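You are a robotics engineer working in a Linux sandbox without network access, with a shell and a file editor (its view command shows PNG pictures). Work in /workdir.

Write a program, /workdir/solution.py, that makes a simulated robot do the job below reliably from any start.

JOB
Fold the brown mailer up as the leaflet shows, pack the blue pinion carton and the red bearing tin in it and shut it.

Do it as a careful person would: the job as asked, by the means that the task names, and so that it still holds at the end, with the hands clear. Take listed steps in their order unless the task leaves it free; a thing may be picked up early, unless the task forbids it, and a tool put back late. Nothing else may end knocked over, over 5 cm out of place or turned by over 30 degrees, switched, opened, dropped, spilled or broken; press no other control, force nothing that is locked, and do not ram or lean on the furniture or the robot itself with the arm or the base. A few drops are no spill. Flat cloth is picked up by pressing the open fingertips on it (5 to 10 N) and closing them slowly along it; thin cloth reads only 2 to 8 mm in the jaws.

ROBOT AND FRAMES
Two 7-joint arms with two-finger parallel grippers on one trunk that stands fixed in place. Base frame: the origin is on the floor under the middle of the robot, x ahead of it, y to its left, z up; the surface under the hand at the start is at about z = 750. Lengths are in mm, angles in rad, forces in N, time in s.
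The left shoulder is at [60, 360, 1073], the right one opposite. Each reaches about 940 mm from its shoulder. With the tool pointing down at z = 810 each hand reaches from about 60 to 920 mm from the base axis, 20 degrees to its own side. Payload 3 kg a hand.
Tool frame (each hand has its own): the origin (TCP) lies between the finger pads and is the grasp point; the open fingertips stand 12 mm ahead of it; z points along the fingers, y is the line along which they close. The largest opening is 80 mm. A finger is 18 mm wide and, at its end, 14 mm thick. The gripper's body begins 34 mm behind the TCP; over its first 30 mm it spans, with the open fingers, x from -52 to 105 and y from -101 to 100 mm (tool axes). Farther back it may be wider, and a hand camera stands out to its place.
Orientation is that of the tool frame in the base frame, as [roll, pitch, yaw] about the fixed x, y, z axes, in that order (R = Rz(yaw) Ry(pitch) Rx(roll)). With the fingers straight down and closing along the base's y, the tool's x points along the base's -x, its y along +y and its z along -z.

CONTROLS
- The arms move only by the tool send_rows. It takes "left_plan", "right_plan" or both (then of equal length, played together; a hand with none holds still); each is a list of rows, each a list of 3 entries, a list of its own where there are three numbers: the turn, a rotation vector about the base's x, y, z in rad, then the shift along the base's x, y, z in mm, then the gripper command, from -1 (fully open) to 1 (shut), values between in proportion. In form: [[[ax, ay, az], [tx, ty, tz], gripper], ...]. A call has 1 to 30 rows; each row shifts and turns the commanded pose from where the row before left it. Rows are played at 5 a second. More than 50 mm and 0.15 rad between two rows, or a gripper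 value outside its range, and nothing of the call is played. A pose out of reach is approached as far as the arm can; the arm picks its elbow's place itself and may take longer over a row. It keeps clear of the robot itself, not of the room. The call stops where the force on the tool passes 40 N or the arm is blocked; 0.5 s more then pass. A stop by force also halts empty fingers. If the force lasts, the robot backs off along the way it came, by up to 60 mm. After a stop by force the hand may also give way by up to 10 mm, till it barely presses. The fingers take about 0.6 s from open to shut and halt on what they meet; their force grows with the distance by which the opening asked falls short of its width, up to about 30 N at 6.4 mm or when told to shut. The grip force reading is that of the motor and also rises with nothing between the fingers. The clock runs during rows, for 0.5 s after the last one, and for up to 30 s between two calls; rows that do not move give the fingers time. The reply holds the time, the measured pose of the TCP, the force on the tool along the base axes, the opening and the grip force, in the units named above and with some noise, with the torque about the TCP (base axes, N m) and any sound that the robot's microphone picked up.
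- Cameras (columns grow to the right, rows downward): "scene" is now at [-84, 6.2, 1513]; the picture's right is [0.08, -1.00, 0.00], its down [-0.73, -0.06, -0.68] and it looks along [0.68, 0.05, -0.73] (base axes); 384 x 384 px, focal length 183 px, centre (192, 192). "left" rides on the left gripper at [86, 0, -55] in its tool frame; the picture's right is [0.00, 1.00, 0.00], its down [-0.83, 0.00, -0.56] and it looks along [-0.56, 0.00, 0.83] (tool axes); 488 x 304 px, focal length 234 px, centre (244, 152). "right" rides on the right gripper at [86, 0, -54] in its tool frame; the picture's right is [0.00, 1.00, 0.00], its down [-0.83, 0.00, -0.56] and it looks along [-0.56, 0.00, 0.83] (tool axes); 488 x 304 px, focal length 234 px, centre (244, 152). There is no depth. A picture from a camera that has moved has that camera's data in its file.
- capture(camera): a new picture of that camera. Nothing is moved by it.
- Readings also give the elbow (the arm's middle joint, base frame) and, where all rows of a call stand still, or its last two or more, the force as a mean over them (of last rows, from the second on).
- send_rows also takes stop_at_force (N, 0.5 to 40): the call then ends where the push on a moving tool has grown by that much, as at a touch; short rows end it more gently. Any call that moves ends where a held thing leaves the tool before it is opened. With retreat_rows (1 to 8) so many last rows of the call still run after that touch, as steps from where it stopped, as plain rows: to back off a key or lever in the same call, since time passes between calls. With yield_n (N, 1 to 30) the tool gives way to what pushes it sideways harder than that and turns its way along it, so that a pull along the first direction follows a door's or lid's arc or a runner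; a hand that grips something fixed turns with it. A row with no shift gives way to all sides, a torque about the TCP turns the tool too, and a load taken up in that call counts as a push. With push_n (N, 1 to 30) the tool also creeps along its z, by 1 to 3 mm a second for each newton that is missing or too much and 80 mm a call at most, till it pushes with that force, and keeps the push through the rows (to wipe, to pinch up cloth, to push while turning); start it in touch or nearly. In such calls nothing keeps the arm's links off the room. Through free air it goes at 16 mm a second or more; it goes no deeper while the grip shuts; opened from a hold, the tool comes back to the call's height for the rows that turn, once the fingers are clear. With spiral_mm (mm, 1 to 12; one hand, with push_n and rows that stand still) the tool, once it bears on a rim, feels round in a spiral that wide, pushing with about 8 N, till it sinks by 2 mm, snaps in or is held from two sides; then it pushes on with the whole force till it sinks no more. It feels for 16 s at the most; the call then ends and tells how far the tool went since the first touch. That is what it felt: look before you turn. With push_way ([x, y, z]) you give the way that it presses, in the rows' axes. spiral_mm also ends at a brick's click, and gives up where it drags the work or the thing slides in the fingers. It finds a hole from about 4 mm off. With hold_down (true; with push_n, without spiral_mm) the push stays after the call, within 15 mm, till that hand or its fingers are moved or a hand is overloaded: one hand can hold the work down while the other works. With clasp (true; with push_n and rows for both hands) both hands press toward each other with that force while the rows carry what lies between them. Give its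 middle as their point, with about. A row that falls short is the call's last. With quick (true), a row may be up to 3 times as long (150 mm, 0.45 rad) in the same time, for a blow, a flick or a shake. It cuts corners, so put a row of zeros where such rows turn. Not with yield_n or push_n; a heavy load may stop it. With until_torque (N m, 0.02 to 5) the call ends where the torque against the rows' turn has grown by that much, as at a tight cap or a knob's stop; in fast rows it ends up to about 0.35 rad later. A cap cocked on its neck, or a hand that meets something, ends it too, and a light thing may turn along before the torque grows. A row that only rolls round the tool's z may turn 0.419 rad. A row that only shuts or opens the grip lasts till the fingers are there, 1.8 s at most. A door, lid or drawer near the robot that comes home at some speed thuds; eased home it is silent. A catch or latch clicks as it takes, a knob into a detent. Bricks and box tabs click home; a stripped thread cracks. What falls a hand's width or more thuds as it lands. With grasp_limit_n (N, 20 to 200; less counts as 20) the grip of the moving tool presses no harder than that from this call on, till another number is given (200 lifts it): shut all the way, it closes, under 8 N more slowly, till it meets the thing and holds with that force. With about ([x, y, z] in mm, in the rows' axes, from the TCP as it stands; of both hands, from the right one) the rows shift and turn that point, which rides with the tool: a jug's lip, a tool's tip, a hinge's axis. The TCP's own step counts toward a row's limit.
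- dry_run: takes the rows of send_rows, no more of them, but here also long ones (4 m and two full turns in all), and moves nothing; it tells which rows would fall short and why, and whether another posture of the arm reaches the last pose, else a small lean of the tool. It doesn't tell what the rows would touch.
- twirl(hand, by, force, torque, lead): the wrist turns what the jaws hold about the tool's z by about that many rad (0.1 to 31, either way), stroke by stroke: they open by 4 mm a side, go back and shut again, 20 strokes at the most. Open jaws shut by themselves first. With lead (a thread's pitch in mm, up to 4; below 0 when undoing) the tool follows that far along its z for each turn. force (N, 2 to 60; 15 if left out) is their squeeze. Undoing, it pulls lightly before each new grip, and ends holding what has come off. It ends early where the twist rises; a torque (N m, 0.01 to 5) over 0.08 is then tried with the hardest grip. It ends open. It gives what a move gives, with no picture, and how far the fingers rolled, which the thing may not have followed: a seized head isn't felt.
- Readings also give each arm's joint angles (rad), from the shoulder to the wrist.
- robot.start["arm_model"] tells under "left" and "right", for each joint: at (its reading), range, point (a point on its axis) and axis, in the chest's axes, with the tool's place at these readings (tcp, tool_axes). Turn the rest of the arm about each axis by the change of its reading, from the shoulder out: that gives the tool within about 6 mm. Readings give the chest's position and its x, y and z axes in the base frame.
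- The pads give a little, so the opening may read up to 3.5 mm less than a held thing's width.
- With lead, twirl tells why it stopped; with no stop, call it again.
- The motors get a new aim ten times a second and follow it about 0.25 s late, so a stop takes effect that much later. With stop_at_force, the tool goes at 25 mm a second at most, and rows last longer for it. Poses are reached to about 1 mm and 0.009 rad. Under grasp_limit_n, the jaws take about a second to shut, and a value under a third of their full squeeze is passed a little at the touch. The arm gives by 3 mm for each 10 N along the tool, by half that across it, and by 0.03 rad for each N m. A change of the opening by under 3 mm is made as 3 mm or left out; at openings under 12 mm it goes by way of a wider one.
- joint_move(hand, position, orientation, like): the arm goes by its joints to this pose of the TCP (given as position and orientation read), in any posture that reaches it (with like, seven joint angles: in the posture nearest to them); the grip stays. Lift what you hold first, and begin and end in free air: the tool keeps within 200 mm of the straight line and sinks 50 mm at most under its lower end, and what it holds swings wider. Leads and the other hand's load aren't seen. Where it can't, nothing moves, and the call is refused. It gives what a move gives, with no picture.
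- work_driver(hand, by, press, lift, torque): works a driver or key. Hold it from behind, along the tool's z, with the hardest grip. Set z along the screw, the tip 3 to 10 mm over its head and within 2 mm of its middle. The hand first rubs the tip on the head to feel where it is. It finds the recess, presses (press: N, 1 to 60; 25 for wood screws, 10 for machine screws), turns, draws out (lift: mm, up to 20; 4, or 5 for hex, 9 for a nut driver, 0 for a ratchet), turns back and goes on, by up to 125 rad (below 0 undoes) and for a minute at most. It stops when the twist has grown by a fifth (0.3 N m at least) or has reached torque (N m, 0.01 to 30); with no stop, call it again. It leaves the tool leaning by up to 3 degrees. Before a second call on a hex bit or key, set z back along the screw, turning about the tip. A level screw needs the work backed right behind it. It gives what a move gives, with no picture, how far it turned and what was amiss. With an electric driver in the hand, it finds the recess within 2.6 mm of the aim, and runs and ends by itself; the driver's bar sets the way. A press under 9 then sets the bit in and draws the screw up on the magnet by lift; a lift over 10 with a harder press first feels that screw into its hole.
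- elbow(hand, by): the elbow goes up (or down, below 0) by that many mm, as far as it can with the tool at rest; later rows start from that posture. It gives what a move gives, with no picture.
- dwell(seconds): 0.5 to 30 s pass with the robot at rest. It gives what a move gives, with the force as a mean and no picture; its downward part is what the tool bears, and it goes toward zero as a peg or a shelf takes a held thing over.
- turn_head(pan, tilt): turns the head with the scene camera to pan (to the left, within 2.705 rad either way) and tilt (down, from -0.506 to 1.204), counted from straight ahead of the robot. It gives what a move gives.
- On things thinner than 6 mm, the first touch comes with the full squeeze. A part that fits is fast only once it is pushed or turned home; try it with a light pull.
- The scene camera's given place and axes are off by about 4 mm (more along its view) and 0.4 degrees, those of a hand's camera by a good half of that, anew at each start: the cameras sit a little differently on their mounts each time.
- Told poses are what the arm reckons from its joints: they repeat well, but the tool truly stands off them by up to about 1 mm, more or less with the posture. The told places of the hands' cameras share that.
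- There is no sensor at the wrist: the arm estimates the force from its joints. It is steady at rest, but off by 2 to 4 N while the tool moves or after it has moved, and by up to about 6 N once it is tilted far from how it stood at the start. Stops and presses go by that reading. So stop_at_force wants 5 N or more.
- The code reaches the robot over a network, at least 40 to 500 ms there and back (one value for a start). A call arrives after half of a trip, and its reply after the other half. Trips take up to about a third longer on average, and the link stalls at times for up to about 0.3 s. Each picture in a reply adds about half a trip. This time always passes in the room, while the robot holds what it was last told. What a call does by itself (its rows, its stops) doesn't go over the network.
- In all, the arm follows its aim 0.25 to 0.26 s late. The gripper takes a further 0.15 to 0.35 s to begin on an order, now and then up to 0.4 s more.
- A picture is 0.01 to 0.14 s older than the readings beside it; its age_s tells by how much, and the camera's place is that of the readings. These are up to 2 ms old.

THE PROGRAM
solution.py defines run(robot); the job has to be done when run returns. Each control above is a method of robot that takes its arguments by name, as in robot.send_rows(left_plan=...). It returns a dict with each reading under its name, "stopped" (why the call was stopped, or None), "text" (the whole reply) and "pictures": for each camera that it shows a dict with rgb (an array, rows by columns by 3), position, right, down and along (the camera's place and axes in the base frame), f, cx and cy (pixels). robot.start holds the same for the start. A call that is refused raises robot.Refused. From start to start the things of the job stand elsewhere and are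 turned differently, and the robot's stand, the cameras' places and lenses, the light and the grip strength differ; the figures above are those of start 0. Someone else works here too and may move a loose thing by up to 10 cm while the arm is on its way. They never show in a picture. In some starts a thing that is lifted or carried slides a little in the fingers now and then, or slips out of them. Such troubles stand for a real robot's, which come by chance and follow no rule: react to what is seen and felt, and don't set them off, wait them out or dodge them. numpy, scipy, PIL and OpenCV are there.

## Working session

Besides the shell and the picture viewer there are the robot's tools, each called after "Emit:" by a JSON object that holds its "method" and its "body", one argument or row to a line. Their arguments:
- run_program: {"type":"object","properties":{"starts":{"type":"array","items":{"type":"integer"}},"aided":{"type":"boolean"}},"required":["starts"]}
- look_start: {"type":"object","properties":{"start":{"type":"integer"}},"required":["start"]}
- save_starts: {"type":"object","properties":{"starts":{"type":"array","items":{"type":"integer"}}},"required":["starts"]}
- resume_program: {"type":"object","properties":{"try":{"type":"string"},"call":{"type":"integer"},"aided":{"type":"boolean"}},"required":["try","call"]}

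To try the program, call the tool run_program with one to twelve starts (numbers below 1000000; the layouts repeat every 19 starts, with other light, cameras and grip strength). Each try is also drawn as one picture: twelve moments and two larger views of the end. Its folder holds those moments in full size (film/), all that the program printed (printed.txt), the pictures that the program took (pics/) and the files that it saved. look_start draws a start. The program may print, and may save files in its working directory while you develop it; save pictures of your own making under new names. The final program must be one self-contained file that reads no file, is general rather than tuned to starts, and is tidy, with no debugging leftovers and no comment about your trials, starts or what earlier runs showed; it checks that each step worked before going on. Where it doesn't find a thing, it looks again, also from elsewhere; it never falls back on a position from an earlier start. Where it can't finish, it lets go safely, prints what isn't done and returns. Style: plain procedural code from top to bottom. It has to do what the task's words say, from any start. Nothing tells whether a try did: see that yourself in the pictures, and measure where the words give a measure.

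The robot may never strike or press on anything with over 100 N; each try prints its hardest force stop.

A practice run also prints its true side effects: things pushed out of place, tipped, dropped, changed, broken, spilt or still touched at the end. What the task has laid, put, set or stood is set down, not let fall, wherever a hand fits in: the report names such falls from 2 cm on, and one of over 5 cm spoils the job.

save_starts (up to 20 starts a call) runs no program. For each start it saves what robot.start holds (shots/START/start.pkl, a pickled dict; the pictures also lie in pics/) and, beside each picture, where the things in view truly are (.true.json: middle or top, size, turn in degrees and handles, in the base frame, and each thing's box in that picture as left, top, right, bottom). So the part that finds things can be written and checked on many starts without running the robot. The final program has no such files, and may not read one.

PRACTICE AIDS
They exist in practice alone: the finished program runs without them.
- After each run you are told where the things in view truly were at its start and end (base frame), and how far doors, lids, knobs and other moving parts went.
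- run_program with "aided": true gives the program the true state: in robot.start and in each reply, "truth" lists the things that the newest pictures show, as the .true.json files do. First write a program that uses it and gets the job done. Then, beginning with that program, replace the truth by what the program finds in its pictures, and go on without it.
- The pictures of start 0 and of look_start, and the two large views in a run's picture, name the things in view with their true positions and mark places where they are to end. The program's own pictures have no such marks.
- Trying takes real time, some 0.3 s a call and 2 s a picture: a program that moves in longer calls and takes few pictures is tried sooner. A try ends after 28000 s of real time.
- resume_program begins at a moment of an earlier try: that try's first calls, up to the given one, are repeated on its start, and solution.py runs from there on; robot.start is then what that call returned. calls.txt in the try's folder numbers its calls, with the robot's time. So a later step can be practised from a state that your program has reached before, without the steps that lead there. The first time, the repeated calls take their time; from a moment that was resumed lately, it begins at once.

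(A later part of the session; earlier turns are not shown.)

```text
truly, at the start (base frame, mm): brown mailer middle [470.0, 17.0, 751.0], turned -127.0 degrees; blue pinion carton middle [629.0, 260.0, 759.0], turned -10.0 degrees; brown mailer inside top [473.0, 14.0, 753.0], turned -127.0 degrees; red bearing tin middle [590.0, -218.0, 758.0], turned -90.0 degrees; brown mailer right lid wing middle [544.0, -156.0, 751.0], turned to 0.0 degrees (shut 90.0, open 0.0); brown mailer tuck flap middle [662.0, -126.0, 751.0], turned to -0.0 degrees (shut 90.0, open 0.0); brown mailer lid middle [600.0, -80.0, 751.0], turned to -0.0 degrees (shut 90.0, open 0.0); yellow club t-shirt middle [561.0, 462.0, 802.0], its own corners (two of the hem, then the upper outer ends) [[681.0, 483.0, 805.0], [678.0, 418.0, 800.0], [591.0, 391.0, 801.0], [595.0, 534.0, 803.0]], the middle of its top edge [686.0, 462.0, 799.0], 27% lying open; brown mailer right back ear middle [474.0, -114.0, 751.0], turned to 0.0 degrees (shut 90.0, open 0.0); parts scale middle [715.0, -500.0, 759.0], turned -90.0 degrees; instruction sheet middle [435.0, -400.0, 750.0], its own corners [[323.0, -337.0, 750.0], [338.0, -485.0, 750.0], [547.0, -463.0, 750.0], [532.0, -316.0, 750.0]], 100% lying open; folded yellow club t-shirt middle [581.0, 469.0, 781.0], turned -89.0 degrees; brown mailer left inner wall middle [578.0, 162.0, 751.0], turned to -0.0 degrees (shut 90.0, open 0.0); desk lamp middle [896.0, -375.0, 978.0], turned -78.0 degrees; brown mailer left front ear middle [466.0, 147.0, 751.0], turned to -0.0 degrees (shut 90.0, open 0.0); brown mailer back wall middle [536.0, -32.0, 751.0], turned to -0.0 degrees (shut 90.0, open 0.0)
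truly, at the end (base frame, mm): brown mailer right wall top middle [474.0, -105.0, 812.0], turned to 91.7 degrees (shut 90.0, open 0.0); brown mailer left wall top middle [475.0, 56.0, 812.0], turned to 91.4 degrees (shut 90.0, open 0.0); brown mailer right outer wall middle [474.0, -108.0, 782.0], turned to 89.5 degrees (shut 90.0, open 0.0); brown mailer left outer wall middle [475.0, 59.0, 782.0], turned to 89.6 degrees (shut 90.0, open 0.0); brown mailer right lid wing middle [476.0, -95.0, 788.0], turned to 94.3 degrees (shut 90.0, open 0.0); brown mailer left lid wing middle [476.0, 46.0, 788.0], turned to 93.1 degrees (shut 90.0, open 0.0); brown mailer right inner wall middle [474.0, -101.0, 783.0], turned to 87.6 degrees (shut 90.0, open 0.0); brown mailer left inner wall middle [475.0, 52.0, 783.0], turned to 87.9 degrees (shut 90.0, open 0.0); brown mailer lid middle [475.0, -24.0, 810.0], turned to 91.5 degrees (shut 90.0, open 0.0); brown mailer back wall middle [525.0, -25.0, 782.0], turned to 91.1 degrees (shut 90.0, open 0.0); brown mailer front wall middle [422.0, -24.0, 782.0], turned to 89.3 degrees (shut 90.0, open 0.0); instruction sheet middle [435.0, -400.0, 750.0], its own corners [[323.0, -337.0, 750.0], [338.0, -485.0, 750.0], [547.0, -463.0, 750.0], [532.0, -316.0, 750.0]], 100% lying open; yellow club t-shirt middle [561.0, 462.0, 802.0], its own corners (two of the hem, then the upper outer ends) [[681.0, 483.0, 805.0], [678.0, 418.0, 800.0], [591.0, 391.0, 801.0], [595.0, 534.0, 803.0]], the middle of its top edge [686.0, 462.0, 799.0], 27% lying open; folded yellow club t-shirt middle [579.0, 461.0, 760.0], turned -91.0 degrees; parts scale middle [715.0, -500.0, 759.0], turned -90.0 degrees
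truly, parts that move: brown mailer right lid wing turns from 90 (shut) to 0 (open) degrees: 0 at the start, -7.1 to 165 on the way, 94.3 at the end; brown mailer tuck flap turns from 90 (shut) to 0 (open) degrees: -0 at the start, -6.7 to 110.2 on the way, 88.1 at the end; brown mailer lid turns from 90 (shut) to 0 (open) degrees: -0 at the start, -84 to 91.5 on the way, 91.5 at the end; brown mailer right back ear turns from 90 (shut) to 0 (open) degrees: 0 at the start, 0 to 157 on the way, 89.4 at the end; brown mailer left inner wall turns from 90 (shut) to 0 (open) degrees: -0 at the start, -0.6 to 154.2 on the way, 87.9 at the end; brown mailer left front ear turns from 90 (shut) to 0 (open) degrees: -0 at the start, -0 to 154 on the way, 89.4 at the end; brown mailer back wall turns from 90 (shut) to 0 (open) degrees: -0 at the start, -0 to 132.5 on the way, 91.1 at the end; brown mailer right inner wall turns from 90 (shut) to 0 (open) degrees: -0 at the start, -0 to 154.2 on the way, 87.6 at the end
The mailer is folded, packed and shut.

start 1037: the program ran to its end; ended at 858 s after 497 calls; force stops 1, the hardest at 40 N; side effects: none; picture: runs/060_start1037/film.png
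truly, at the start (base frame, mm): brown mailer middle [567.0, -16.0, 751.0], turned -76.0 degrees; blue pinion carton middle [675.0, 227.0, 759.0], turned -23.0 degrees; brown mailer inside top [571.0, -15.0, 753.0], turned -76.0 degrees; red bearing tin middle [709.0, -241.0, 758.0], turned -68.0 degrees; brown mailer right inner wall middle [612.0, -191.0, 751.0], turned to -0.0 degrees (shut 90.0, open 0.0); brown mailer right wall top middle [603.0, -159.0, 751.0], turned to -0.0 degrees (shut 90.0, open 0.0); brown mailer right outer wall middle [595.0, -127.0, 751.0], turned to -0.0 degrees (shut 90.0, open 0.0); brown mailer right front ear middle [514.0, -135.0, 751.0], turned to -0.0 degrees (shut 90.0, open 0.0); brown mailer right back ear middle [670.0, -95.0, 751.0], turned to 0.0 degrees (shut 90.0, open 0.0); brown mailer right lid wing middle [748.0, -67.0, 751.0], turned to 0.0 degrees (shut 90.0, open 0.0); brown mailer left inner wall middle [522.0, 159.0, 751.0], turned to -0.0 degrees (shut 90.0, open 0.0); brown mailer front wall middle [488.0, -36.0, 751.0], turned to 0.0 degrees (shut 90.0, open 0.0); brown mailer left wall top middle [530.0, 127.0, 751.0], turned to -0.0 degrees (shut 90.0, open 0.0); brown mailer back wall middle [646.0, 4.0, 751.0], turned to -0.0 degrees (shut 90.0, open 0.0); brown mailer left outer wall middle [538.0, 94.0, 751.0], turned to -0.0 degrees (shut 90.0, open 0.0); brown mailer left front ear middle [463.0, 63.0, 751.0], turned to -0.0 degrees (shut 90.0, open 0.0)
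truly, at the end (base frame, mm): brown mailer right wall top middle [504.0, -119.0, 812.0], turned to 92.5 degrees (shut 90.0, open 0.0); brown mailer left wall top middle [500.0, 41.0, 812.0], turned to 91.7 degrees (shut 90.0, open 0.0); brown mailer right outer wall middle [505.0, -123.0, 782.0], turned to 89.6 degrees (shut 90.0, open 0.0); brown mailer right lid wing middle [506.0, -110.0, 788.0], turned to 93.8 degrees (shut 90.0, open 0.0); brown mailer left outer wall middle [500.0, 44.0, 782.0], turned to 89.5 degrees (shut 90.0, open 0.0); brown mailer left lid wing middle [501.0, 32.0, 788.0], turned to 91.1 degrees (shut 90.0, open 0.0); brown mailer right inner wall middle [504.0, -116.0, 783.0], turned to 86.9 degrees (shut 90.0, open 0.0); brown mailer left inner wall middle [500.0, 37.0, 783.0], turned to 87.6 degrees (shut 90.0, open 0.0); brown mailer lid middle [502.0, -39.0, 810.0], turned to 91.5 degrees (shut 90.0, open 0.0); brown mailer back wall middle [553.0, -38.0, 782.0], turned to 91.1 degrees (shut 90.0, open 0.0); brown mailer front wall middle [450.0, -41.0, 782.0], turned to 89.2 degrees (shut 90.0, open 0.0); instruction sheet middle [535.0, -450.0, 750.0], its own corners [[423.0, -387.0, 750.0], [438.0, -535.0, 750.0], [647.0, -513.0, 750.0], [632.0, -365.0, 750.0]], 100% lying open; yellow club t-shirt middle [661.0, 412.0, 802.0], its own corners (two of the hem, then the upper outer ends) [[781.0, 433.0, 805.0], [778.0, 368.0, 800.0], [691.0, 342.0, 801.0], [695.0, 484.0, 803.0]], the middle of its top edge [786.0, 412.0, 799.0], 27% lying open; folded yellow club t-shirt middle [679.0, 411.0, 760.0], turned -91.0 degrees
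truly, parts that move: brown mailer right inner wall turns from 90 (shut) to 0 (open) degrees: -0 at the start, -0 to 154.3 on the way, 86.9 at the end; brown mailer right wall top turns from 90 (shut) to 0 (open) degrees: -0 at the start, -0.1 to 94.3 on the way, 92.5 at the end; brown mailer right outer wall turns from 90 (shut) to 0 (open) degrees: -0 at the start, -0.1 to 90.6 on the way, 89.6 at the end; brown mailer right front ear turns from 90 (shut) to 0 (open) degrees: -0 at the start, -0 to 152.8 on the way, 89.4 at the end; brown mailer right back ear turns from 90 (shut) to 0 (open) degrees: 0 at the start, -0.1 to 155.8 on the way, 89.4 at the end; brown mailer right lid wing turns from 90 (shut) to 0 (open) degrees: 0 at the start, -6.3 to 165.2 on the way, 93.8 at the end; brown mailer left inner wall turns from 90 (shut) to 0 (open) degrees: -0 at the start, -0 to 154.2 on the way, 87.6 at the end; brown mailer front wall turns from 90 (shut) to 0 (open) degrees: 0 at the start, 0 to 129 on the way, 89.2 at the end
The mailer is folded, packed and shut.

start 1038: the program ran to its end; ended at 1115 s after 647 calls; force stops 6, the hardest at 48 N; side effects: none; picture: runs/060_start1038/film.png
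truly, at the start (base frame, mm): brown mailer middle [439.0, -45.0, 751.0], turned -79.0 degrees; blue pinion carton middle [525.0, 243.0, 759.0], turned -1.0 degrees; brown mailer inside top [443.0, -44.0, 753.0], turned -79.0 degrees; red bearing tin middle [568.0, -238.0, 758.0], turned -78.0 degrees; brown mailer left back ear middle [498.0, 71.0, 751.0], turned to 0.0 degrees (shut 90.0, open 0.0); brown mailer left inner wall middle [404.0, 133.0, 751.0], turned to -0.0 degrees (shut 90.0, open 0.0); brown mailer left lid wing middle [580.0, 79.0, 751.0], turned to 0.0 degrees (shut 90.0, open 0.0); brown mailer left wall top middle [411.0, 100.0, 751.0], turned to -0.0 degrees (shut 90.0, open 0.0); brown mailer left outer wall middle [417.0, 67.0, 751.0], turned to -0.0 degrees (shut 90.0, open 0.0); brown mailer back wall middle [520.0, -29.0, 751.0], turned to -0.0 degrees (shut 90.0, open 0.0); brown mailer lid middle [598.0, -14.0, 751.0], turned to -0.0 degrees (shut 90.0, open 0.0); brown mailer left front ear middle [340.0, 41.0, 751.0], turned to -0.0 degrees (shut 90.0, open 0.0); yellow club t-shirt middle [511.0, 412.0, 802.0], its own corners (two of the hem, then the upper outer ends) [[631.0, 433.0, 805.0], [628.0, 368.0, 800.0], [541.0, 341.0, 801.0], [545.0, 484.0, 803.0]], the middle of its top edge [636.0, 412.0, 799.0], 27% lying open; brown mailer tuck flap middle [674.0, 1.0, 751.0], turned to -0.0 degrees (shut 90.0, open 0.0); folded yellow club t-shirt middle [531.0, 419.0, 781.0], turned -89.0 degrees; folded yellow club t-shirt middle [529.0, 411.0, 760.0], turned -91.0 degrees
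truly, at the end (base frame, mm): brown mailer left wall top middle [477.0, 62.0, 812.0], turned to 91.6 degrees (shut 90.0, open 0.0); brown mailer right wall top middle [478.0, -99.0, 812.0], turned to 92.0 degrees (shut 90.0, open 0.0); brown mailer left lid wing middle [478.0, 53.0, 788.0], turned to 90.4 degrees (shut 90.0, open 0.0); brown mailer left outer wall middle [477.0, 65.0, 782.0], turned to 89.6 degrees (shut 90.0, open 0.0); brown mailer right outer wall middle [478.0, -102.0, 782.0], turned to 89.6 degrees (shut 90.0, open 0.0); brown mailer right lid wing middle [479.0, -90.0, 788.0], turned to 92.5 degrees (shut 90.0, open 0.0); brown mailer left inner wall middle [477.0, 58.0, 783.0], turned to 87.7 degrees (shut 90.0, open 0.0); brown mailer right inner wall middle [478.0, -95.0, 783.0], turned to 87.3 degrees (shut 90.0, open 0.0); brown mailer lid middle [478.0, -18.0, 810.0], turned to 91.5 degrees (shut 90.0, open 0.0); brown mailer back wall middle [528.0, -18.0, 782.0], turned to 91.0 degrees (shut 90.0, open 0.0); brown mailer front wall middle [426.0, -19.0, 782.0], turned to 89.4 degrees (shut 90.0, open 0.0); yellow club t-shirt middle [511.0, 412.0, 802.0], its own corners (two of the hem, then the upper outer ends) [[631.0, 433.0, 805.0], [628.0, 368.0, 800.0], [541.0, 341.0, 801.0], [545.0, 484.0, 803.0]], the middle of its top edge [636.0, 412.0, 799.0], 27% lying open; folded yellow club t-shirt middle [529.0, 411.0, 760.0], turned -91.0 degrees; instruction sheet middle [385.0, -450.0, 750.0], its own corners [[273.0, -387.0, 750.0], [288.0, -535.0, 750.0], [497.0, -513.0, 750.0], [482.0, -366.0, 750.0]], 100% lying open; mailer leaflet middle [875.0, 95.0, 883.0], turned -90.0 degrees; parts scale middle [665.0, -550.0, 759.0], turned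 -90.0 degrees
truly, parts that move: brown mailer left back ear turns from 90 (shut) to 0 (open) degrees: 0 at the start, 0 to 159.7 on the way, 89.5 at the end; brown mailer left inner wall turns from 90 (shut) to 0 (open) degrees: -0 at the start, -0 to 154.3 on the way, 87.7 at the end; brown mailer left lid wing turns from 90 (shut) to 0 (open) degrees: 0 at the start, -1.5 to 157.6 on the way, 90.4 at the end; brown mailer left wall top turns from 90 (shut) to 0 (open) degrees: -0 at the start, -0 to 94.1 on the way, 91.6 at the end; brown mailer left outer wall turns from 90 (shut) to 0 (open) degrees: -0 at the start, -0.1 to 90.5 on the way, 89.6 at the end; brown mailer back wall turns from 90 (shut) to 0 (open) degrees: -0 at the start, -0 to 131.3 on the way, 91 at the end; brown mailer lid turns from 90 (shut) to 0 (open) degrees: -0 at the start, -83.4 to 91.5 on the way, 91.5 at the end; brown mailer left front ear turns from 90 (shut) to 0 (open) degrees: -0 at the start, -0 to 150.6 on the way, 89.4 at the end
Trouble: the left inner wall's tab did not click into its slot.
Trouble: the left inner wall's tab did not click into its slot.
Trouble: the red bearing tin slipped out of the fingers and fell.
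Trouble: the red bearing tin slipped out of the fingers and fell.
The mailer is folded, packed and shut.
```

```bash
cd /workdir; python3 dev/sheet.py 060; cat dev/sheet.py; ls runs/060_start1038 runs/060_start1038/film; grep -n -i -E "stop|click|thud" runs/060_start1038/calls.txt | cut -c1-260 | head -40; head -5 runs/060_start1038/calls.txt | cut -c1-300
```

```text
import sys,glob,json,os,re,numpy as np
from PIL import Image,ImageDraw
run=sys.argv[1]; dirs=sorted(glob.glob('runs/%s_start*'%run))
def crop(f,c,half=75):
    j=json.load(open(f[:-3]+'json')); d=np.array(c)-j['position']; z=d@j['along']
    x,y=j['cx']+j['f']*(d@j['right'])/z, j['cy']+j['f']*(d@j['down'])/z; h=half*j['f']/z*1.5
    im=Image.open(f).convert('RGB').crop((int(x-h),int(y-h),int(x+h),int(y+h))).resize((250,250),Image.LANCZOS)
    a=np.asarray(im).astype(float); return Image.fromarray(np.uint8(255*(a/255)**0.7))
W=Image.new('RGB',(250*6,250*((len(dirs)+1)//2)))
for i,d in enumerate(dirs):
    fs=sorted(glob.glob(d+'/pics/*.png'))
    J={f:json.load(open(f[:-3]+'json')) for f in fs}
    last=[f for f in fs if 'scene' not in f][-2:]
    P=[np.array(J[f]['position']) for f in last]; mid=(P[0]+P[1])/2
    # the last picture from straight above the box by the right hand
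    down=[f for f in fs if 'right' in f and abs(J[f]['position'][2]-995)<6 and J[f]['along'][1]>0.4 and abs(J[f]['position'][1]-mid[1]+70)<45]
    c=[mid[0]-20,mid[1],790]
    ims=[crop(down[-1],c) if down else Image.new('RGB',(250,250))]+[crop(f,c) for f in last]
    for k,im in enumerate(ims): W.paste(im,(750*(i%2)+250*k,250*(i//2)))
    ImageDraw.Draw(W).text((750*(i%2)+4,250*(i//2)+4),d.split('start')[1]+' '+(os.path.basename(down[-1]) if down else ''),fill='yellow')
W.save('m.png')
runs/060_start1038:
calls.txt
film
film.png
pics
printed.txt
solution.py

runs/060_start1038/film:
00_0s.png
01_50s.png
02_91s.png
03_131s.png
04_187s.png
05_288s.png
06_400s.png
07_578s.png
08_677s.png
09_827s.png
10_926s.png
11_1115s.png
1 8.0 s joint_move
2 9.8 s joint_move
3 11.0 s dwell
4 11.1 s capture
5 14.4 s joint_move
```

View /workdir/m.png

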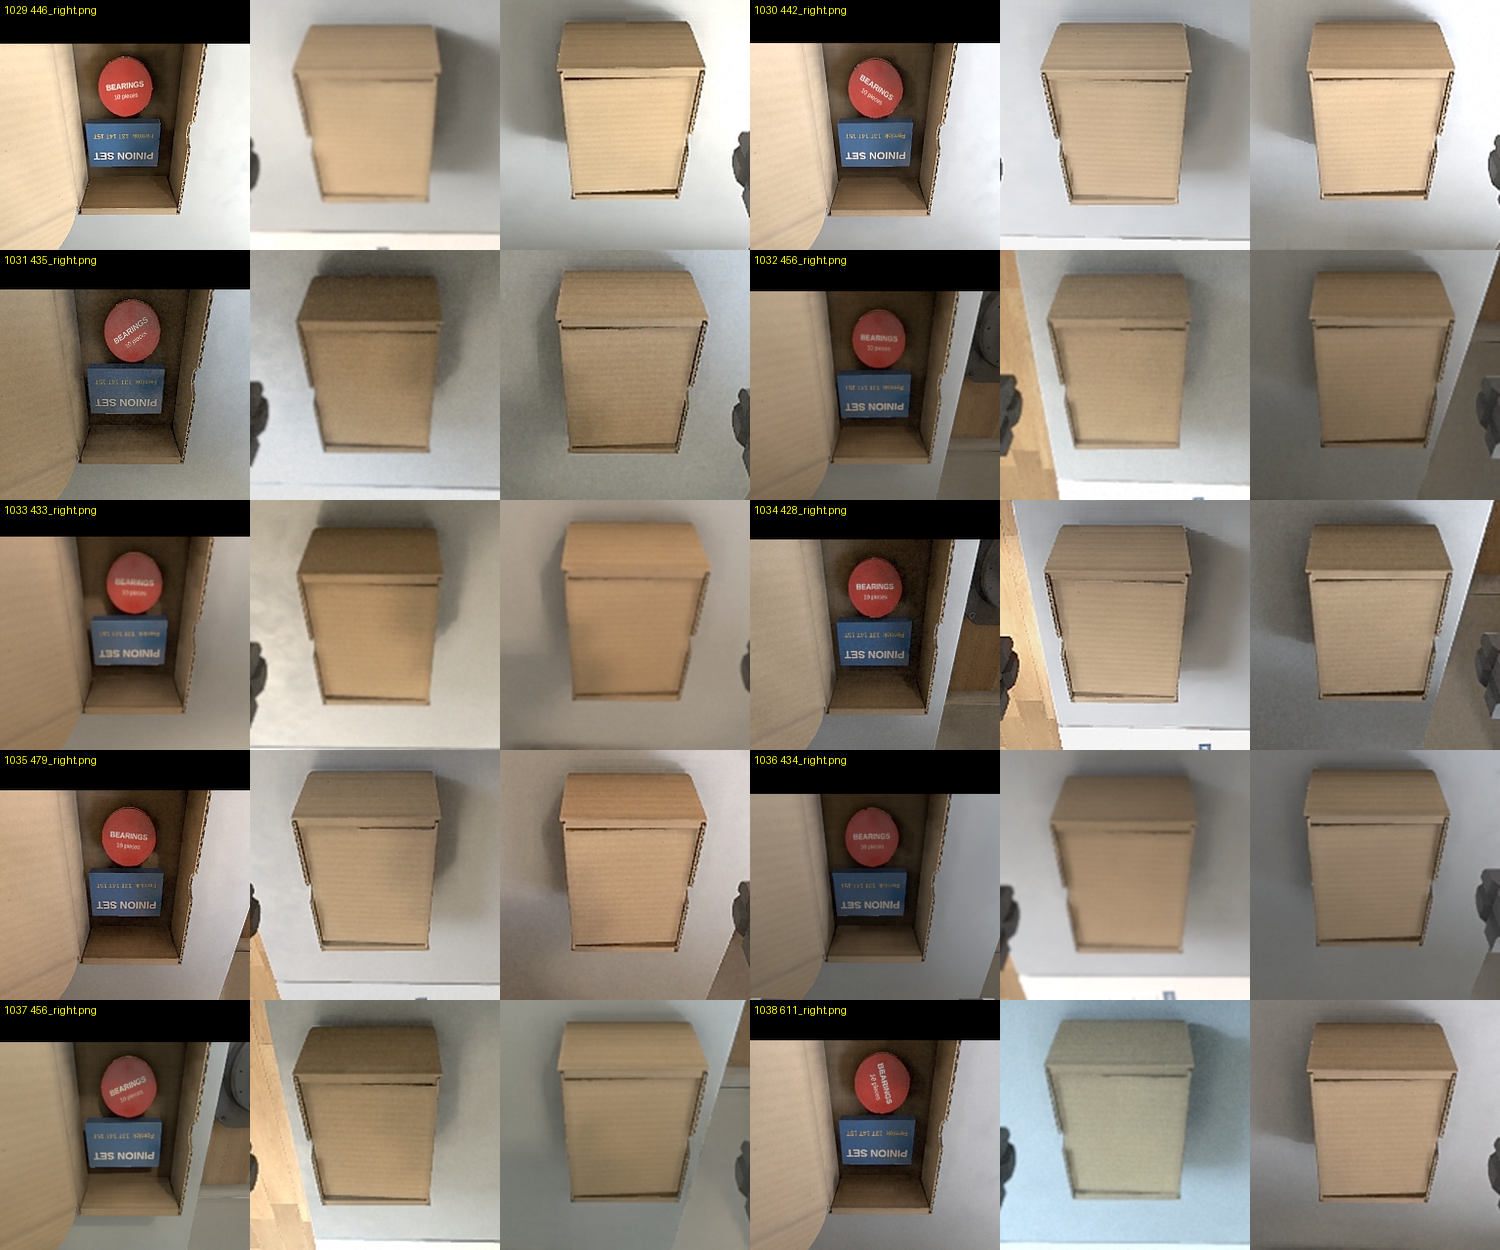

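View /workdir/runs/060_start1038/film.png

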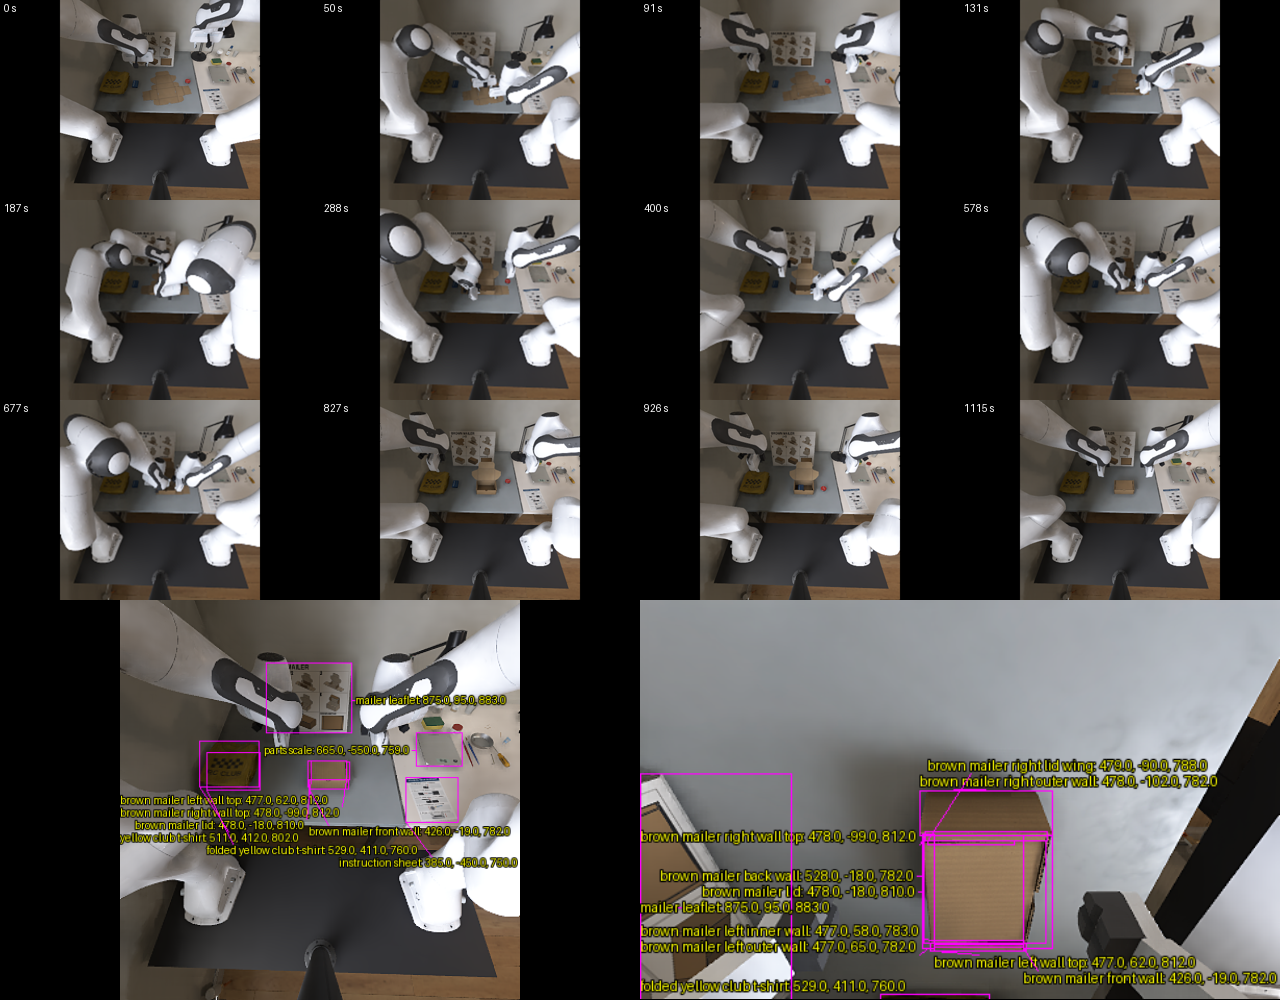

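```bash
cd /workdir; ls runs/060_start1038/pics/*.png | xargs -n1 basename | tr '\n' ' '; echo; sed -n 225,420p runs/060_start1038/calls.txt | awk '{printf "%s:%s:%s  ",$1,$2,$4} END{print ""}'
```

```text
000_left.png 000_right.png 000_scene.png 005_left.png 009_left.png 012_left.png 017_right.png 021_right.png 024_right.png 027_scene.png 029_right.png 033_right.png 039_right.png 050_right.png 064_left.png 065_right.png 066_scene.png 067_left.png 068_right.png 072_left.png 073_right.png 074_scene.png 078_right.png 079_left.png 080_scene.png 082_left.png 085_left.png 089_left.png 092_left.png 098_left.png 102_left.png 108_left.png 122_left.png 134_left.png 148_left.png 167_left.png 171_right.png 176_right.png 193_right.png 201_left.png 206_left.png 222_left.png 224_left.png 225_left.png 235_left.png 241_left.png 255_left.png 261_right.png 262_left.png 318_left.png 319_right.png 322_left.png 332_right.png 333_left.png 389_left.png 390_right.png 393_left.png 402_right.png 403_left.png 441_right.png 445_right.png 450_right.png 451_right.png 461_right.png 467_right.png 480_right.png 511_left.png 512_right.png 515_left.png 516_right.png 517_scene.png 518_left.png 519_right.png 522_left.png 524_left.png 530_left.png 536_left.png 539_right.png 540_left.png 541_scene.png 542_left.png 543_right.png 546_right.png 548_right.png 559_right.png 560_left.png 561_scene.png 562_left.png 563_right.png 565_left.png 568_left.png 571_left.png 573_left.png 579_right.png 581_right.png 590_right.png 591_left.png 592_scene.png 593_left.png 594_right.png 597_right.png 599_right.png 605_right.png 611_right.png 614_left.png 617_left.png 621_left.png 637_right.png 647_right.png 659_left.png 669_left.png 677_left.png 678_right.png 700_left.png 701_right.png 
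225:412.8:joint_move  226:414.2:send_rows  227:415.6:send_rows  228:417.2:send_rows  229:419.4:send_rows  230:420.8:send_rows  231:422.0:send_rows  232:423.4:send_rows  233:424.4:send_rows  234:425.4:send_rows  235:426.8:send_rows  236:430.1:joint_move  237:431.5:send_rows  238:432.9:send_rows  239:437.1:send_rows  240:439.6:send_rows  241:441.0:send_rows  242:444.4:send_rows  243:445.6:send_rows  244:446.6:send_rows  245:448.3:send_rows  246:450.9:send_rows  247:452.7:send_rows  248:454.9:send_rows  249:456.9:send_rows  250:458.3:send_rows  251:459.5:send_rows  252:460.7:send_rows  253:462.0:send_rows  254:463.2:send_rows  255:466.3:send_rows  256:468.0:send_rows  257:470.2:send_rows  258:472.5:send_rows  259:473.7:send_rows  260:475.1:send_rows  261:477.7:send_rows  262:480.5:send_rows  263:482.5:send_rows  264:485.3:send_rows  265:486.5:send_rows  266:488.5:send_rows  267:491.8:send_rows  268:493.4:send_rows  269:494.4:send_rows  270:496.0:send_rows  271:497.2:send_rows  272:500.7:joint_move  273:502.1:send_rows  274:504.4:joint_move  275:505.6:send_rows  276:505.7:capture  277:505.9:capture  278:509.0:joint_move  279:510.4:send_rows  280:510.5:capture  281:512.0:send_rows  282:514.6:send_rows  283:515.8:send_rows  284:516.6:send_rows  285:519.1:send_rows  286:520.3:send_rows  287:522.1:joint_move  288:523.5:send_rows  289:523.6:capture  290:523.7:capture  291:525.4:joint_move  292:526.8:send_rows  293:528.2:send_rows  294:529.8:send_rows  295:532.0:send_rows  296:533.4:send_rows  297:534.6:send_rows  298:536.0:send_rows  299:537.0:send_rows  300:538.0:send_rows  301:539.4:send_rows  302:542.3:joint_move  303:543.7:send_rows  304:545.1:send_rows  305:549.0:send_rows  306:550.2:send_rows  307:551.8:send_rows  308:554.5:send_rows  309:555.7:send_rows  310:558.7:send_rows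  311:560.4:send_rows  312:562.5:send_rows  313:564.3:send_rows  314:565.5:send_rows  315:566.7:send_rows  316:568.3:send_rows  317:570.8:send_rows  318:572.2:send_rows  319:573.4:send_rows  320:574.6:send_rows  321:575.8:send_rows  322:576.8:send_rows  323:578.0:send_rows  324:580.1:send_rows  325:581.9:send_rows  326:583.3:send_rows  327:584.7:send_rows  328:587.8:send_rows  329:590.6:send_rows  330:592.5:send_rows  331:595.0:send_rows  332:596.2:send_rows  333:598.2:send_rows  334:601.5:send_rows  335:603.1:send_rows  336:604.1:send_rows  337:605.7:send_rows  338:606.9:send_rows  339:610.3:joint_move  340:611.7:send_rows  341:613.1:joint_move  342:614.3:send_rows  343:614.4:capture  344:614.5:capture  345:617.2:joint_move  346:618.6:send_rows  347:618.7:capture  348:620.2:send_rows  349:623.0:send_rows  350:624.2:send_rows  351:625.0:send_rows  352:627.4:send_rows  353:628.7:send_rows  354:630.5:joint_move  355:632.1:send_rows  356:632.2:capture  357:632.4:capture  358:634.0:joint_move  359:635.4:send_rows  360:636.8:send_rows  361:638.4:send_rows  362:641.2:send_rows  363:642.6:send_rows  364:644.0:send_rows  365:645.5:send_rows  366:647.0:send_rows  367:648.0:send_rows  368:649.4:send_rows  369:652.7:joint_move  370:654.1:send_rows  371:655.5:send_rows  372:659.7:send_rows  373:662.5:send_rows  374:663.6:send_rows  375:666.6:send_rows  376:667.9:send_rows  377:669.8:send_rows  378:671.7:send_rows  379:673.2:send_rows  380:675.3:send_rows  381:676.7:send_rows  382:677.9:send_rows  383:679.9:send_rows  384:681.7:send_rows  385:684.5:send_rows  386:686.5:send_rows  387:688.3:send_rows  388:689.5:send_rows  389:690.9:send_rows  390:692.1:send_rows  391:693.3:joint_move  392:694.9:send_rows  393:695.1:capture  394:696.2:send_rows  395:700.5:joint_move  396:701.9:send_rows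  397:702.0:capture  398:703.6:send_rows  399:706.5:send_rows  400:707.7:send_rows  401:709.1:joint_move  402:709.2:capture  403:709.5:capture  404:711.3:send_rows  405:712.7:send_rows  406:714.5:send_rows  407:715.5:send_rows  408:716.9:send_rows  409:718.3:send_rows  410:721.1:send_rows  411:722.9:send_rows  412:723.0:capture  413:724.5:send_rows  414:729.1:send_rows  415:730.9:send_rows  416:734.5:dwell  417:737.5:send_rows  418:737.6:capture  419:741.1:joint_move  420:742.7:send_rows  
```

```bash
cd /workdir; sed -n 1,132p src/c_see.py; sed -n 160,300p src/c_see.py
```

```text
# ---------------------------------------------------------------- seeing

def camera_of(pic, mount):
    """Axes (right, down, along) and place of a picture's camera, corrected by how it sits on its mount."""
    return pic.axes @ turn(mount[3:6], 1), pic.place + pic.axes @ mount[:3]


def project(pic, points, mount=None):
    R, place = camera_of(pic, now.mount[pic.camera] if mount is None else mount)
    seen = (points - place) @ R
    return seen[..., :2] / np.maximum(seen[..., 2:], 5) * pic.f + pic.centre


def sample(image, pixels):
    """Values of an image at pixels, given as an array of rows by columns by 2."""
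    return cv2.remap(image, np.float32(pixels), None, cv2.INTER_LINEAR)


def in_view(pic, pixels):
    return sample(pic.clear, pixels[None])[0] > 0.99


def cover(pic, blocks, mount=None):
    """Mask of the pixels that convex blocks cover."""
    mask = np.zeros(pic.rgb.shape[:2], np.uint8)
    for corners in blocks:
        if ((corners - pic.place) @ pic.axes[:, 2]).min() > 5:
            pixels = np.clip(project(pic, corners, mount), -5000, 5000)
            cv2.fillConvexPoly(mask, cv2.convexHull(np.int32(pixels * 16)), 1, shift=4)
    return mask


def chroma(rgb):
    """Warmth (red against blue) and greenness of each pixel, whatever its brightness."""
    r, g, b = np.moveaxis(np.log(cv2.GaussianBlur(np.float32(rgb), (0, 0), 0.8) + 4), 2, 0)
    return np.dstack([r - b, 2 * g - r - b])


def develop(camera, shot):
    """A picture with its camera's data, the pixels clear of the hands and maps of the three colours."""
    pic = SimpleNamespace(camera=camera, rgb=np.asarray(shot["rgb"]), place=vec(*shot["position"]), f=shot["f"],
                          axes=np.array([shot["right"], shot["down"], shot["along"]], float).T,
                          centre=vec(shot["cx"], shot["cy"]) - 0.5)
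    hands = []
    for side, hand in HAND.items():
        p, R = measured(side)
        hands += [corners @ R.T + p for corners in hand_blocks(now.reading[hand + "_finger_gap"])]
    hidden = cv2.dilate(cover(pic, hands), np.ones((3, 3) if camera == "scene" else (15, 15), np.uint8))
    pic.clear = np.float32(np.pad(1 - hidden[3:-3, 3:-3], 3))
    tint = chroma(pic.rgb)
    warm, green = np.moveaxis(tint - table_tint(pic, tint), 2, 0)
    pic.light = np.log(cv2.GaussianBlur(np.float32(pic.rgb).mean(axis=2), (0, 0), 0.7) + 6)
    pic.colour = {"brown": np.clip(warm / 0.5, 0, 1) * np.clip(3 - np.abs(green - 0.15 * warm) / 0.2, 0, 1),
                  "blue": np.clip(-warm / 0.7, 0, 1),
                  "red": np.clip(-green / 0.8, 0, 1) * np.clip(warm / 0.5, 0, 1)}
    return pic


def table_tint(pic, tint):
    """The colour cast of a camera: the commonest cool tint on the table, around the mailer once that is known."""
    x, y = (now.mailer["x"] + 140, now.mailer["y"]) if now.mailer else (600, 0)
    spots = block(x + np.arange(-200, 170, 6), y + np.arange(-280, 280, 6), (TABLE,))
    pixels = project(pic, spots)
    tints = sample(tint, pixels[None])[0][in_view(pic, pixels)]
    if len(tints) > 1500 or pic.camera not in now.grey:
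        tints = tints if len(tints) > 100 else tint.reshape(-1, 2)
        cool = tints[np.abs(tints[:, 0] - np.percentile(tints[:, 0], 20)) < 0.15]
        now.grey[pic.camera] = np.median(cool, axis=0)
    return np.float32(now.grey[pic.camera])


def first_hit(shape, poses, place, rays):
    """For each ray from place: how far along it the thing begins, and with which part (-1: none)."""
    nearest, which = np.full(len(rays), np.inf), np.full(len(rays), -1)
    for index, (part, (R, t)) in enumerate(zip(shape.values(), poses)):
        normals = part.planes[:, :3] @ R.T
        speed = rays @ normals.T + 1e-12
        reach = (part.planes[:, 3] - normals @ (place - t)) / speed
        enter = np.where(speed < 0, reach, 0).max(axis=1)
        hit = (enter < np.where(speed > 0, reach, np.inf).min(axis=1)) & (enter < nearest)
        nearest[hit], which[hit] = enter[hit], index
    return nearest, which


def outline(shape, state, pic, mount=None):
    """The points of a thing that make an edge as seen from a picture's camera.

    Gives for each its part, its place on that part and in the base frame, the way out of the part
    across the view, the last two also in the picture, and whether the background lies beyond it
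    (free) rather than another part.
    """
    mount = now.mount[pic.camera] if mount is None else mount
    place = camera_of(pic, mount)[1]
    poses = placed(shape, state)
    parts = np.concatenate([np.full(len(part.rims), i) for i, part in enumerate(shape.values())])
    own = np.vstack([part.rims[:, 0] for part in shape.values()])
    rims = np.vstack([part.rims @ R.T + np.outer((1, 0, 0, 0), t) for part, (R, t) in zip(shape.values(), poses)])
    grazed = (((rims[:, :1] - place) * rims[:, 2:]).sum(axis=2)).prod(axis=1) < 0
    parts, own, (points, along, normal, face) = parts[grazed], own[grazed], np.moveaxis(rims[grazed], 1, 0)
    rays = points - place
    out = unit(np.cross(rays, along))
    out *= np.sign((out * (normal + face)).sum(axis=1))[:, None]
    aside = out * np.linalg.norm(rays, axis=1, keepdims=True) / pic.f
    depth = first_hit(shape, poses, place, rays - 0.3 * aside)[0]
    beyond, other = first_hit(shape, poses, place, rays + 1.5 * aside)
    free = (other < 0) & (first_hit(shape, poses, place, rays + 4 * aside)[1] < 0)
    flush = np.abs((np.array([R[:, 2] for R, _ in poses])[other] * face).sum(axis=1)) > 0.9
    keep = (depth > 0.985) & (free | (other >= 0) & (beyond > 0.985) & ~(flush & (beyond < 1.03)))
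    pixels = project(pic, points[keep], mount)
    return SimpleNamespace(parts=parts[keep], own=own[keep], points=points[keep], out=out[keep], free=free[keep],
                           pixels=pixels, across=unit(project(pic, (points + out)[keep], mount) - pixels))


def edge_offsets(pic, colour, line, reach):
    """How far out of each outline point, in pixels, the picture has its edge, and how clear that is (0 to 1)."""
    steps = np.arange(-reach - 2, reach + 2.1, 0.5)
    pixels = line.pixels[:, None] + steps[:, None] * line.across[:, None]
    tone, light, clear = (sample(image, pixels) for image in (pic.colour[colour], pic.light, pic.clear))
    strength = np.where(line.free[:, None], (tone[:, :-6] - tone[:, 6:]) / 0.5,
                        np.abs(light[:, 1:-5] - light[:, 5:-1]) / 0.4)
    strength *= np.minimum(clear[:, :-6], clear[:, 6:]) > 0.99
    left, middle, right = strength[:, :-2], strength[:, 1:-1], strength[:, 2:]
    steps = steps[4:-4]
    peaks = np.minimum(middle, 1) * (middle >= left) * (middle > right) * np.exp(-0.7 * (steps / reach) ** 2)
    best = np.arange(len(peaks)), peaks.argmax(axis=1)
    bend = np.maximum(2 * middle[best] - left[best] - right[best], 1e-3)
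    offsets = steps[best[1]] + np.clip(0.25 * (right[best] - left[best]) / bend, -0.25, 0.25)
    return offsets, np.clip((np.minimum(middle[best], 1) - 0.2) / 0.8, 0, 1) * (peaks[best] > 0)


        moved = {**state, **{name: state[name] + d for name, d in zip(names, change)}}
        return moved, {**now.mount, **dict(zip(cameras, change[len(names):].reshape(-1, 7)))}

    def shifts(change, lines):
        moved, mounts = unpack(change)
        R, t = map(np.array, zip(*placed(shape, moved)))
        result = []
        for pic, line in zip(pics, lines):
            points = np.einsum("nij,nj->ni", R[line.parts], line.own) + t[line.parts]
            pixels = project(pic, points, mounts[pic.camera])
            result.append(((pixels - line.pixels) * line.across).sum(axis=1) + mounts[pic.camera][6] * line.free)
        return np.concatenate(result)

    for reach in reaches:
        moved, mounts = unpack(change)
        lines = [outline(shape, moved, pic, mounts[pic.camera]) for pic in pics]
        offsets, clarity = np.hstack([edge_offsets(pic, colour, line, reach) for pic, line in zip(pics, lines)])
        trust = clarity * np.where(np.concatenate([line.free for line in lines]), 1, 0.15 * (reach <= 5))
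        base = shifts(change, lines)
        slopes = np.array([(shifts(change + 0.1 * d, lines) - base) / 0.1 for d in np.eye(len(scale))]).T
        step = np.zeros(len(scale))
        for _ in range(5):
            weight = trust / (1 + ((offsets - base - slopes @ step) / (0.3 * reach)) ** 2) / (0.5 + 0.4 * reach) ** 2
            step = np.linalg.solve(slopes.T * weight @ slopes + np.diag(scale ** -2.0),
                                   slopes.T * weight @ (offsets - base) - change / scale ** 2)
        change = change + step
    moved, now.mount = unpack(change)
    return moved


def search(shape, colour, state, pics, distance, swing):
    """The best fit of a thing anywhere within a distance and a swing of state."""
    origin = frame(state)[1]
    shifts = np.arange(-distance, distance + 1, 8)
    grid = block(shifts, shifts, (0,))
    yaws = np.arange(-swing, swing + 1, 5)
    scores = np.zeros((len(yaws), len(grid)))
    for pic in pics:
        line = outline(shape, state, pic)
        chosen = np.flatnonzero(line.free)[::1 + line.free.sum() // 80]
        for row, yaw in zip(scores, yaws):
            inside, outside = (project(pic, (line.points + by * line.out - origin)[chosen] @ turn(Z, yaw).T
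                                       + origin + grid[:, None]) for by in (-8, 8))
            row += ((sample(pic.colour[colour], inside) - sample(pic.colour[colour], outside))
                    * sample(pic.clear, inside) * sample(pic.clear, outside)).sum(axis=1)
    guesses = [state]
    for _ in range(3):
        turned, spot = np.unravel_index(scores.argmax(), scores.shape)
        scores[:, np.linalg.norm(grid - grid[spot], axis=1) < 30] = -np.inf
        guesses.append({**state, "x": state["x"] + grid[spot, 0], "y": state["y"] + grid[spot, 1],
                        "yaw": state["yaw"] + yaws[turned]})
    fits = [refine(shape, colour, guess, pics, {"x": 10, "y": 10, "yaw": 6 if swing else 0.01}) for guess in guesses]
    return max(fits, key=lambda fit: sum(np.prod(agreement(shape, colour, fit, [pic])) for pic in pics))


def silhouette(shape, state, pic):
    return cover(pic, [part.corners @ R.T + t for part, (R, t) in zip(shape.values(), placed(shape, state))])


def fold_score(state, pics):
    """How well the mailer in this state fills the brown of the pictures and nothing else."""
    return sum(float((silhouette(MAILER, state, pic) * pic.clear * (pic.colour["brown"] - 0.45)).sum()) for pic in pics)


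def stands_out(shape, colour, state, pic):
    """By how much a thing's place in a picture has more of its colour than the band round it (0 to 1)."""
    inside = silhouette(shape, state, pic)
    width = 2 * int(0.15 * np.sqrt(inside.sum())) + 5
    band = cv2.dilate(inside, np.ones((width, width), np.uint8)) - inside
    inner, outer = ((mask * pic.clear * pic.colour[colour]).sum() / max((mask * pic.clear).sum(), 150)
                    for mask in (inside, band))
    return inner - outer


def pictures(*cameras):
    return [develop(camera, call("capture", camera=camera)["pictures"][camera]) for camera in cameras]


def expect(folds, spread=8):
    """Note the angles that a step should have left, and how far off they may be."""
    now.mailer.update(folds)
    now.spread.update(dict.fromkeys(folds, spread))


def fit_mailer(state, pics, unsure):
    """Fit place and folds; unsure gives the range of angles to try for folds that may not have come off."""
    if unsure:
        state = refine(MAILER, "brown", state, pics, {"x": 3, "y": 3, "yaw": 2}, reaches=(7, 4))
    for name, (low, high) in list(unsure.items()) * min(len(unsure), 2):
        tries = [{**state, name: angle} for angle in range(low, high + 1, 4)]
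        state = max(tries, key=lambda s: fold_score(s, pics) - abs(s[name] - now.mailer[name]))
    return refine(MAILER, "brown", state, pics, {"x": 5, "y": 5, "yaw": 3, **now.spread, **dict.fromkeys(unsure, 6)})


def sure_parts(unsure):
    """The mailer without the panels that may stand anyhow, and without what hangs on them."""
    shape = {}
    for name, part in MAILER.items():
        if np.ptp(unsure.get(name, 0)) < 45 and part.parent in (None, *shape):
            shape[name] = part
    return shape


def look(*sides, unsure=None):
    """Fit the mailer to new pictures from these hands. Gives how far it is from where it was thought to be."""
    unsure = unsure or {}
    pics = pictures(*[HAND[side] for side in sides])
    state = fit_mailer(now.mailer, pics, unsure)
    for more, shape in ((["scene"], sure_parts(unsure)), (HAND.values(), MAILER), (None, None)):
        share, length = agreement(MAILER, "brown", state, pics)
        if share > 0.72 and length > 25:
            break
        if more is None:
            raise Stuck("the mailer cannot be made out in the pictures")
        pics += pictures(*more)
        state = search(shape, "brown", now.mailer, pics, 130, 45)
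        state = fit_mailer(fit_mailer(state, pics, unsure), pics, unsure)
    moved = np.linalg.norm(frame(state)[1] - frame(now.mailer)[1]) + abs(state["yaw"] - now.mailer["yaw"])
    now.mailer = state
    now.spread = {name: min(spread, 3) for name, spread in {**now.spread, **dict.fromkeys(unsure, 3)}.items()}
    return moved


def glance(side, panel):
    """How far a panel of the held mailer has come off the table, from a close picture."""
    pics = pictures(HAND[side])

    def score(fit):
        """A shadow can be as brown as the card, so edges that the picture lacks count against a fit."""
        share, length = agreement(MAILER, "brown", fit, pics)
        return fold_score(fit, pics) - 40 * (length - share * max(length, 20))

    fits = [refine(MAILER, "brown", {**now.mailer, panel: angle}, pics, {"x": 1.5, "y": 1.5, "yaw": 0.4, panel: 5},
                   reaches=(10, 7, 5, 3)) for angle in range(0, 49, 8)]
    expect({panel: max(fits, key=score)[panel]}, 3)
    return now.mailer[panel]
```

```bash
cd /workdir; python3 - <<'E'
from PIL import Image,ImageDraw
d='runs/060_start1038/pics/'
n=['255_left','261_right','262_left','318_left','319_right','322_left','332_right','333_left','389_left','390_right','402_right','403_left']
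W=Image.new('RGB',(488*3,304*4))
for i,k in enumerate(n):
    W.paste(Image.open(d+k+'.png').convert('RGB'),(488*(i%3),304*(i//3))); ImageDraw.Draw(W).text((488*(i%3)+4,304*(i//3)+4),k,fill='red')
W.save('m2.png')
n=['546_right','548_right','559_right','560_left','579_right','581_right','590_right','591_left','597_right','599_right','605_right','611_right']
W=Image.new('RGB',(488*3,304*4))
for i,k in enumerate(n):
    W.paste(Image.open(d+k+'.png').convert('RGB'),(488*(i%3),304*(i//3))); ImageDraw.Draw(W).text((488*(i%3)+4,304*(i//3)+4),k,fill='red')
W.save('m3.png')
E
sed -n 470,560p runs/060_start1038/calls.txt | awk '{printf "%s:%s:%s  ",$1,$2,$4} END{print ""}'
```

```text
470:835.3:send_rows  471:835.4:capture  472:837.5:send_rows  473:837.5:capture  474:839.3:send_rows  475:841.3:send_rows  476:842.5:send_rows  477:843.9:send_rows  478:846.7:send_rows  479:846.8:capture  480:850.3:send_rows  481:851.8:send_rows  482:853.4:send_rows  483:856.0:joint_move  484:857.4:send_rows  485:857.5:capture  486:860.9:joint_move  487:861.9:joint_move  488:862.0:capture  489:862.2:capture  490:862.3:capture  491:862.6:capture  492:862.8:capture  493:865.5:joint_move  494:866.9:send_rows  495:867.0:capture  496:869.1:send_rows  497:869.2:capture  498:870.9:send_rows  499:872.9:send_rows  500:874.1:send_rows  501:875.5:send_rows  502:879.2:send_rows  503:880.2:send_rows  504:882.4:send_rows  505:883.4:send_rows  506:885.7:joint_move  507:889.0:joint_move  508:889.1:capture  509:889.3:capture  510:889.4:capture  511:889.7:capture  512:889.9:capture  513:891.1:joint_move  514:891.2:capture  515:894.1:joint_move  516:895.5:send_rows  517:895.6:capture  518:897.2:send_rows  519:899.8:send_rows  520:899.9:capture  521:902.3:send_rows  522:902.4:capture  523:903.4:send_rows  524:905.6:send_rows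  525:906.9:send_rows  526:909.0:joint_move  527:910.2:send_rows  528:910.3:capture  529:912.4:send_rows  530:912.5:capture  531:914.1:send_rows  532:916.1:send_rows  533:917.3:send_rows  534:918.3:send_rows  535:920.5:send_rows  536:921.6:send_rows  537:922.6:joint_move  538:925.1:joint_move  539:925.2:capture  540:925.4:capture  541:925.5:capture  542:925.8:capture  543:925.9:capture  544:928.9:joint_move  545:930.3:send_rows  546:930.4:capture  547:932.5:send_rows  548:932.6:capture  549:934.3:send_rows  550:936.5:send_rows  551:937.6:send_rows  552:939.1:send_rows  553:942.7:send_rows  554:942.8:capture  555:946.2:send_rows  556:947.6:send_rows  557:949.4:send_rows  558:952.2:joint_move  559:953.6:send_rows  560:953.7:capture  
```

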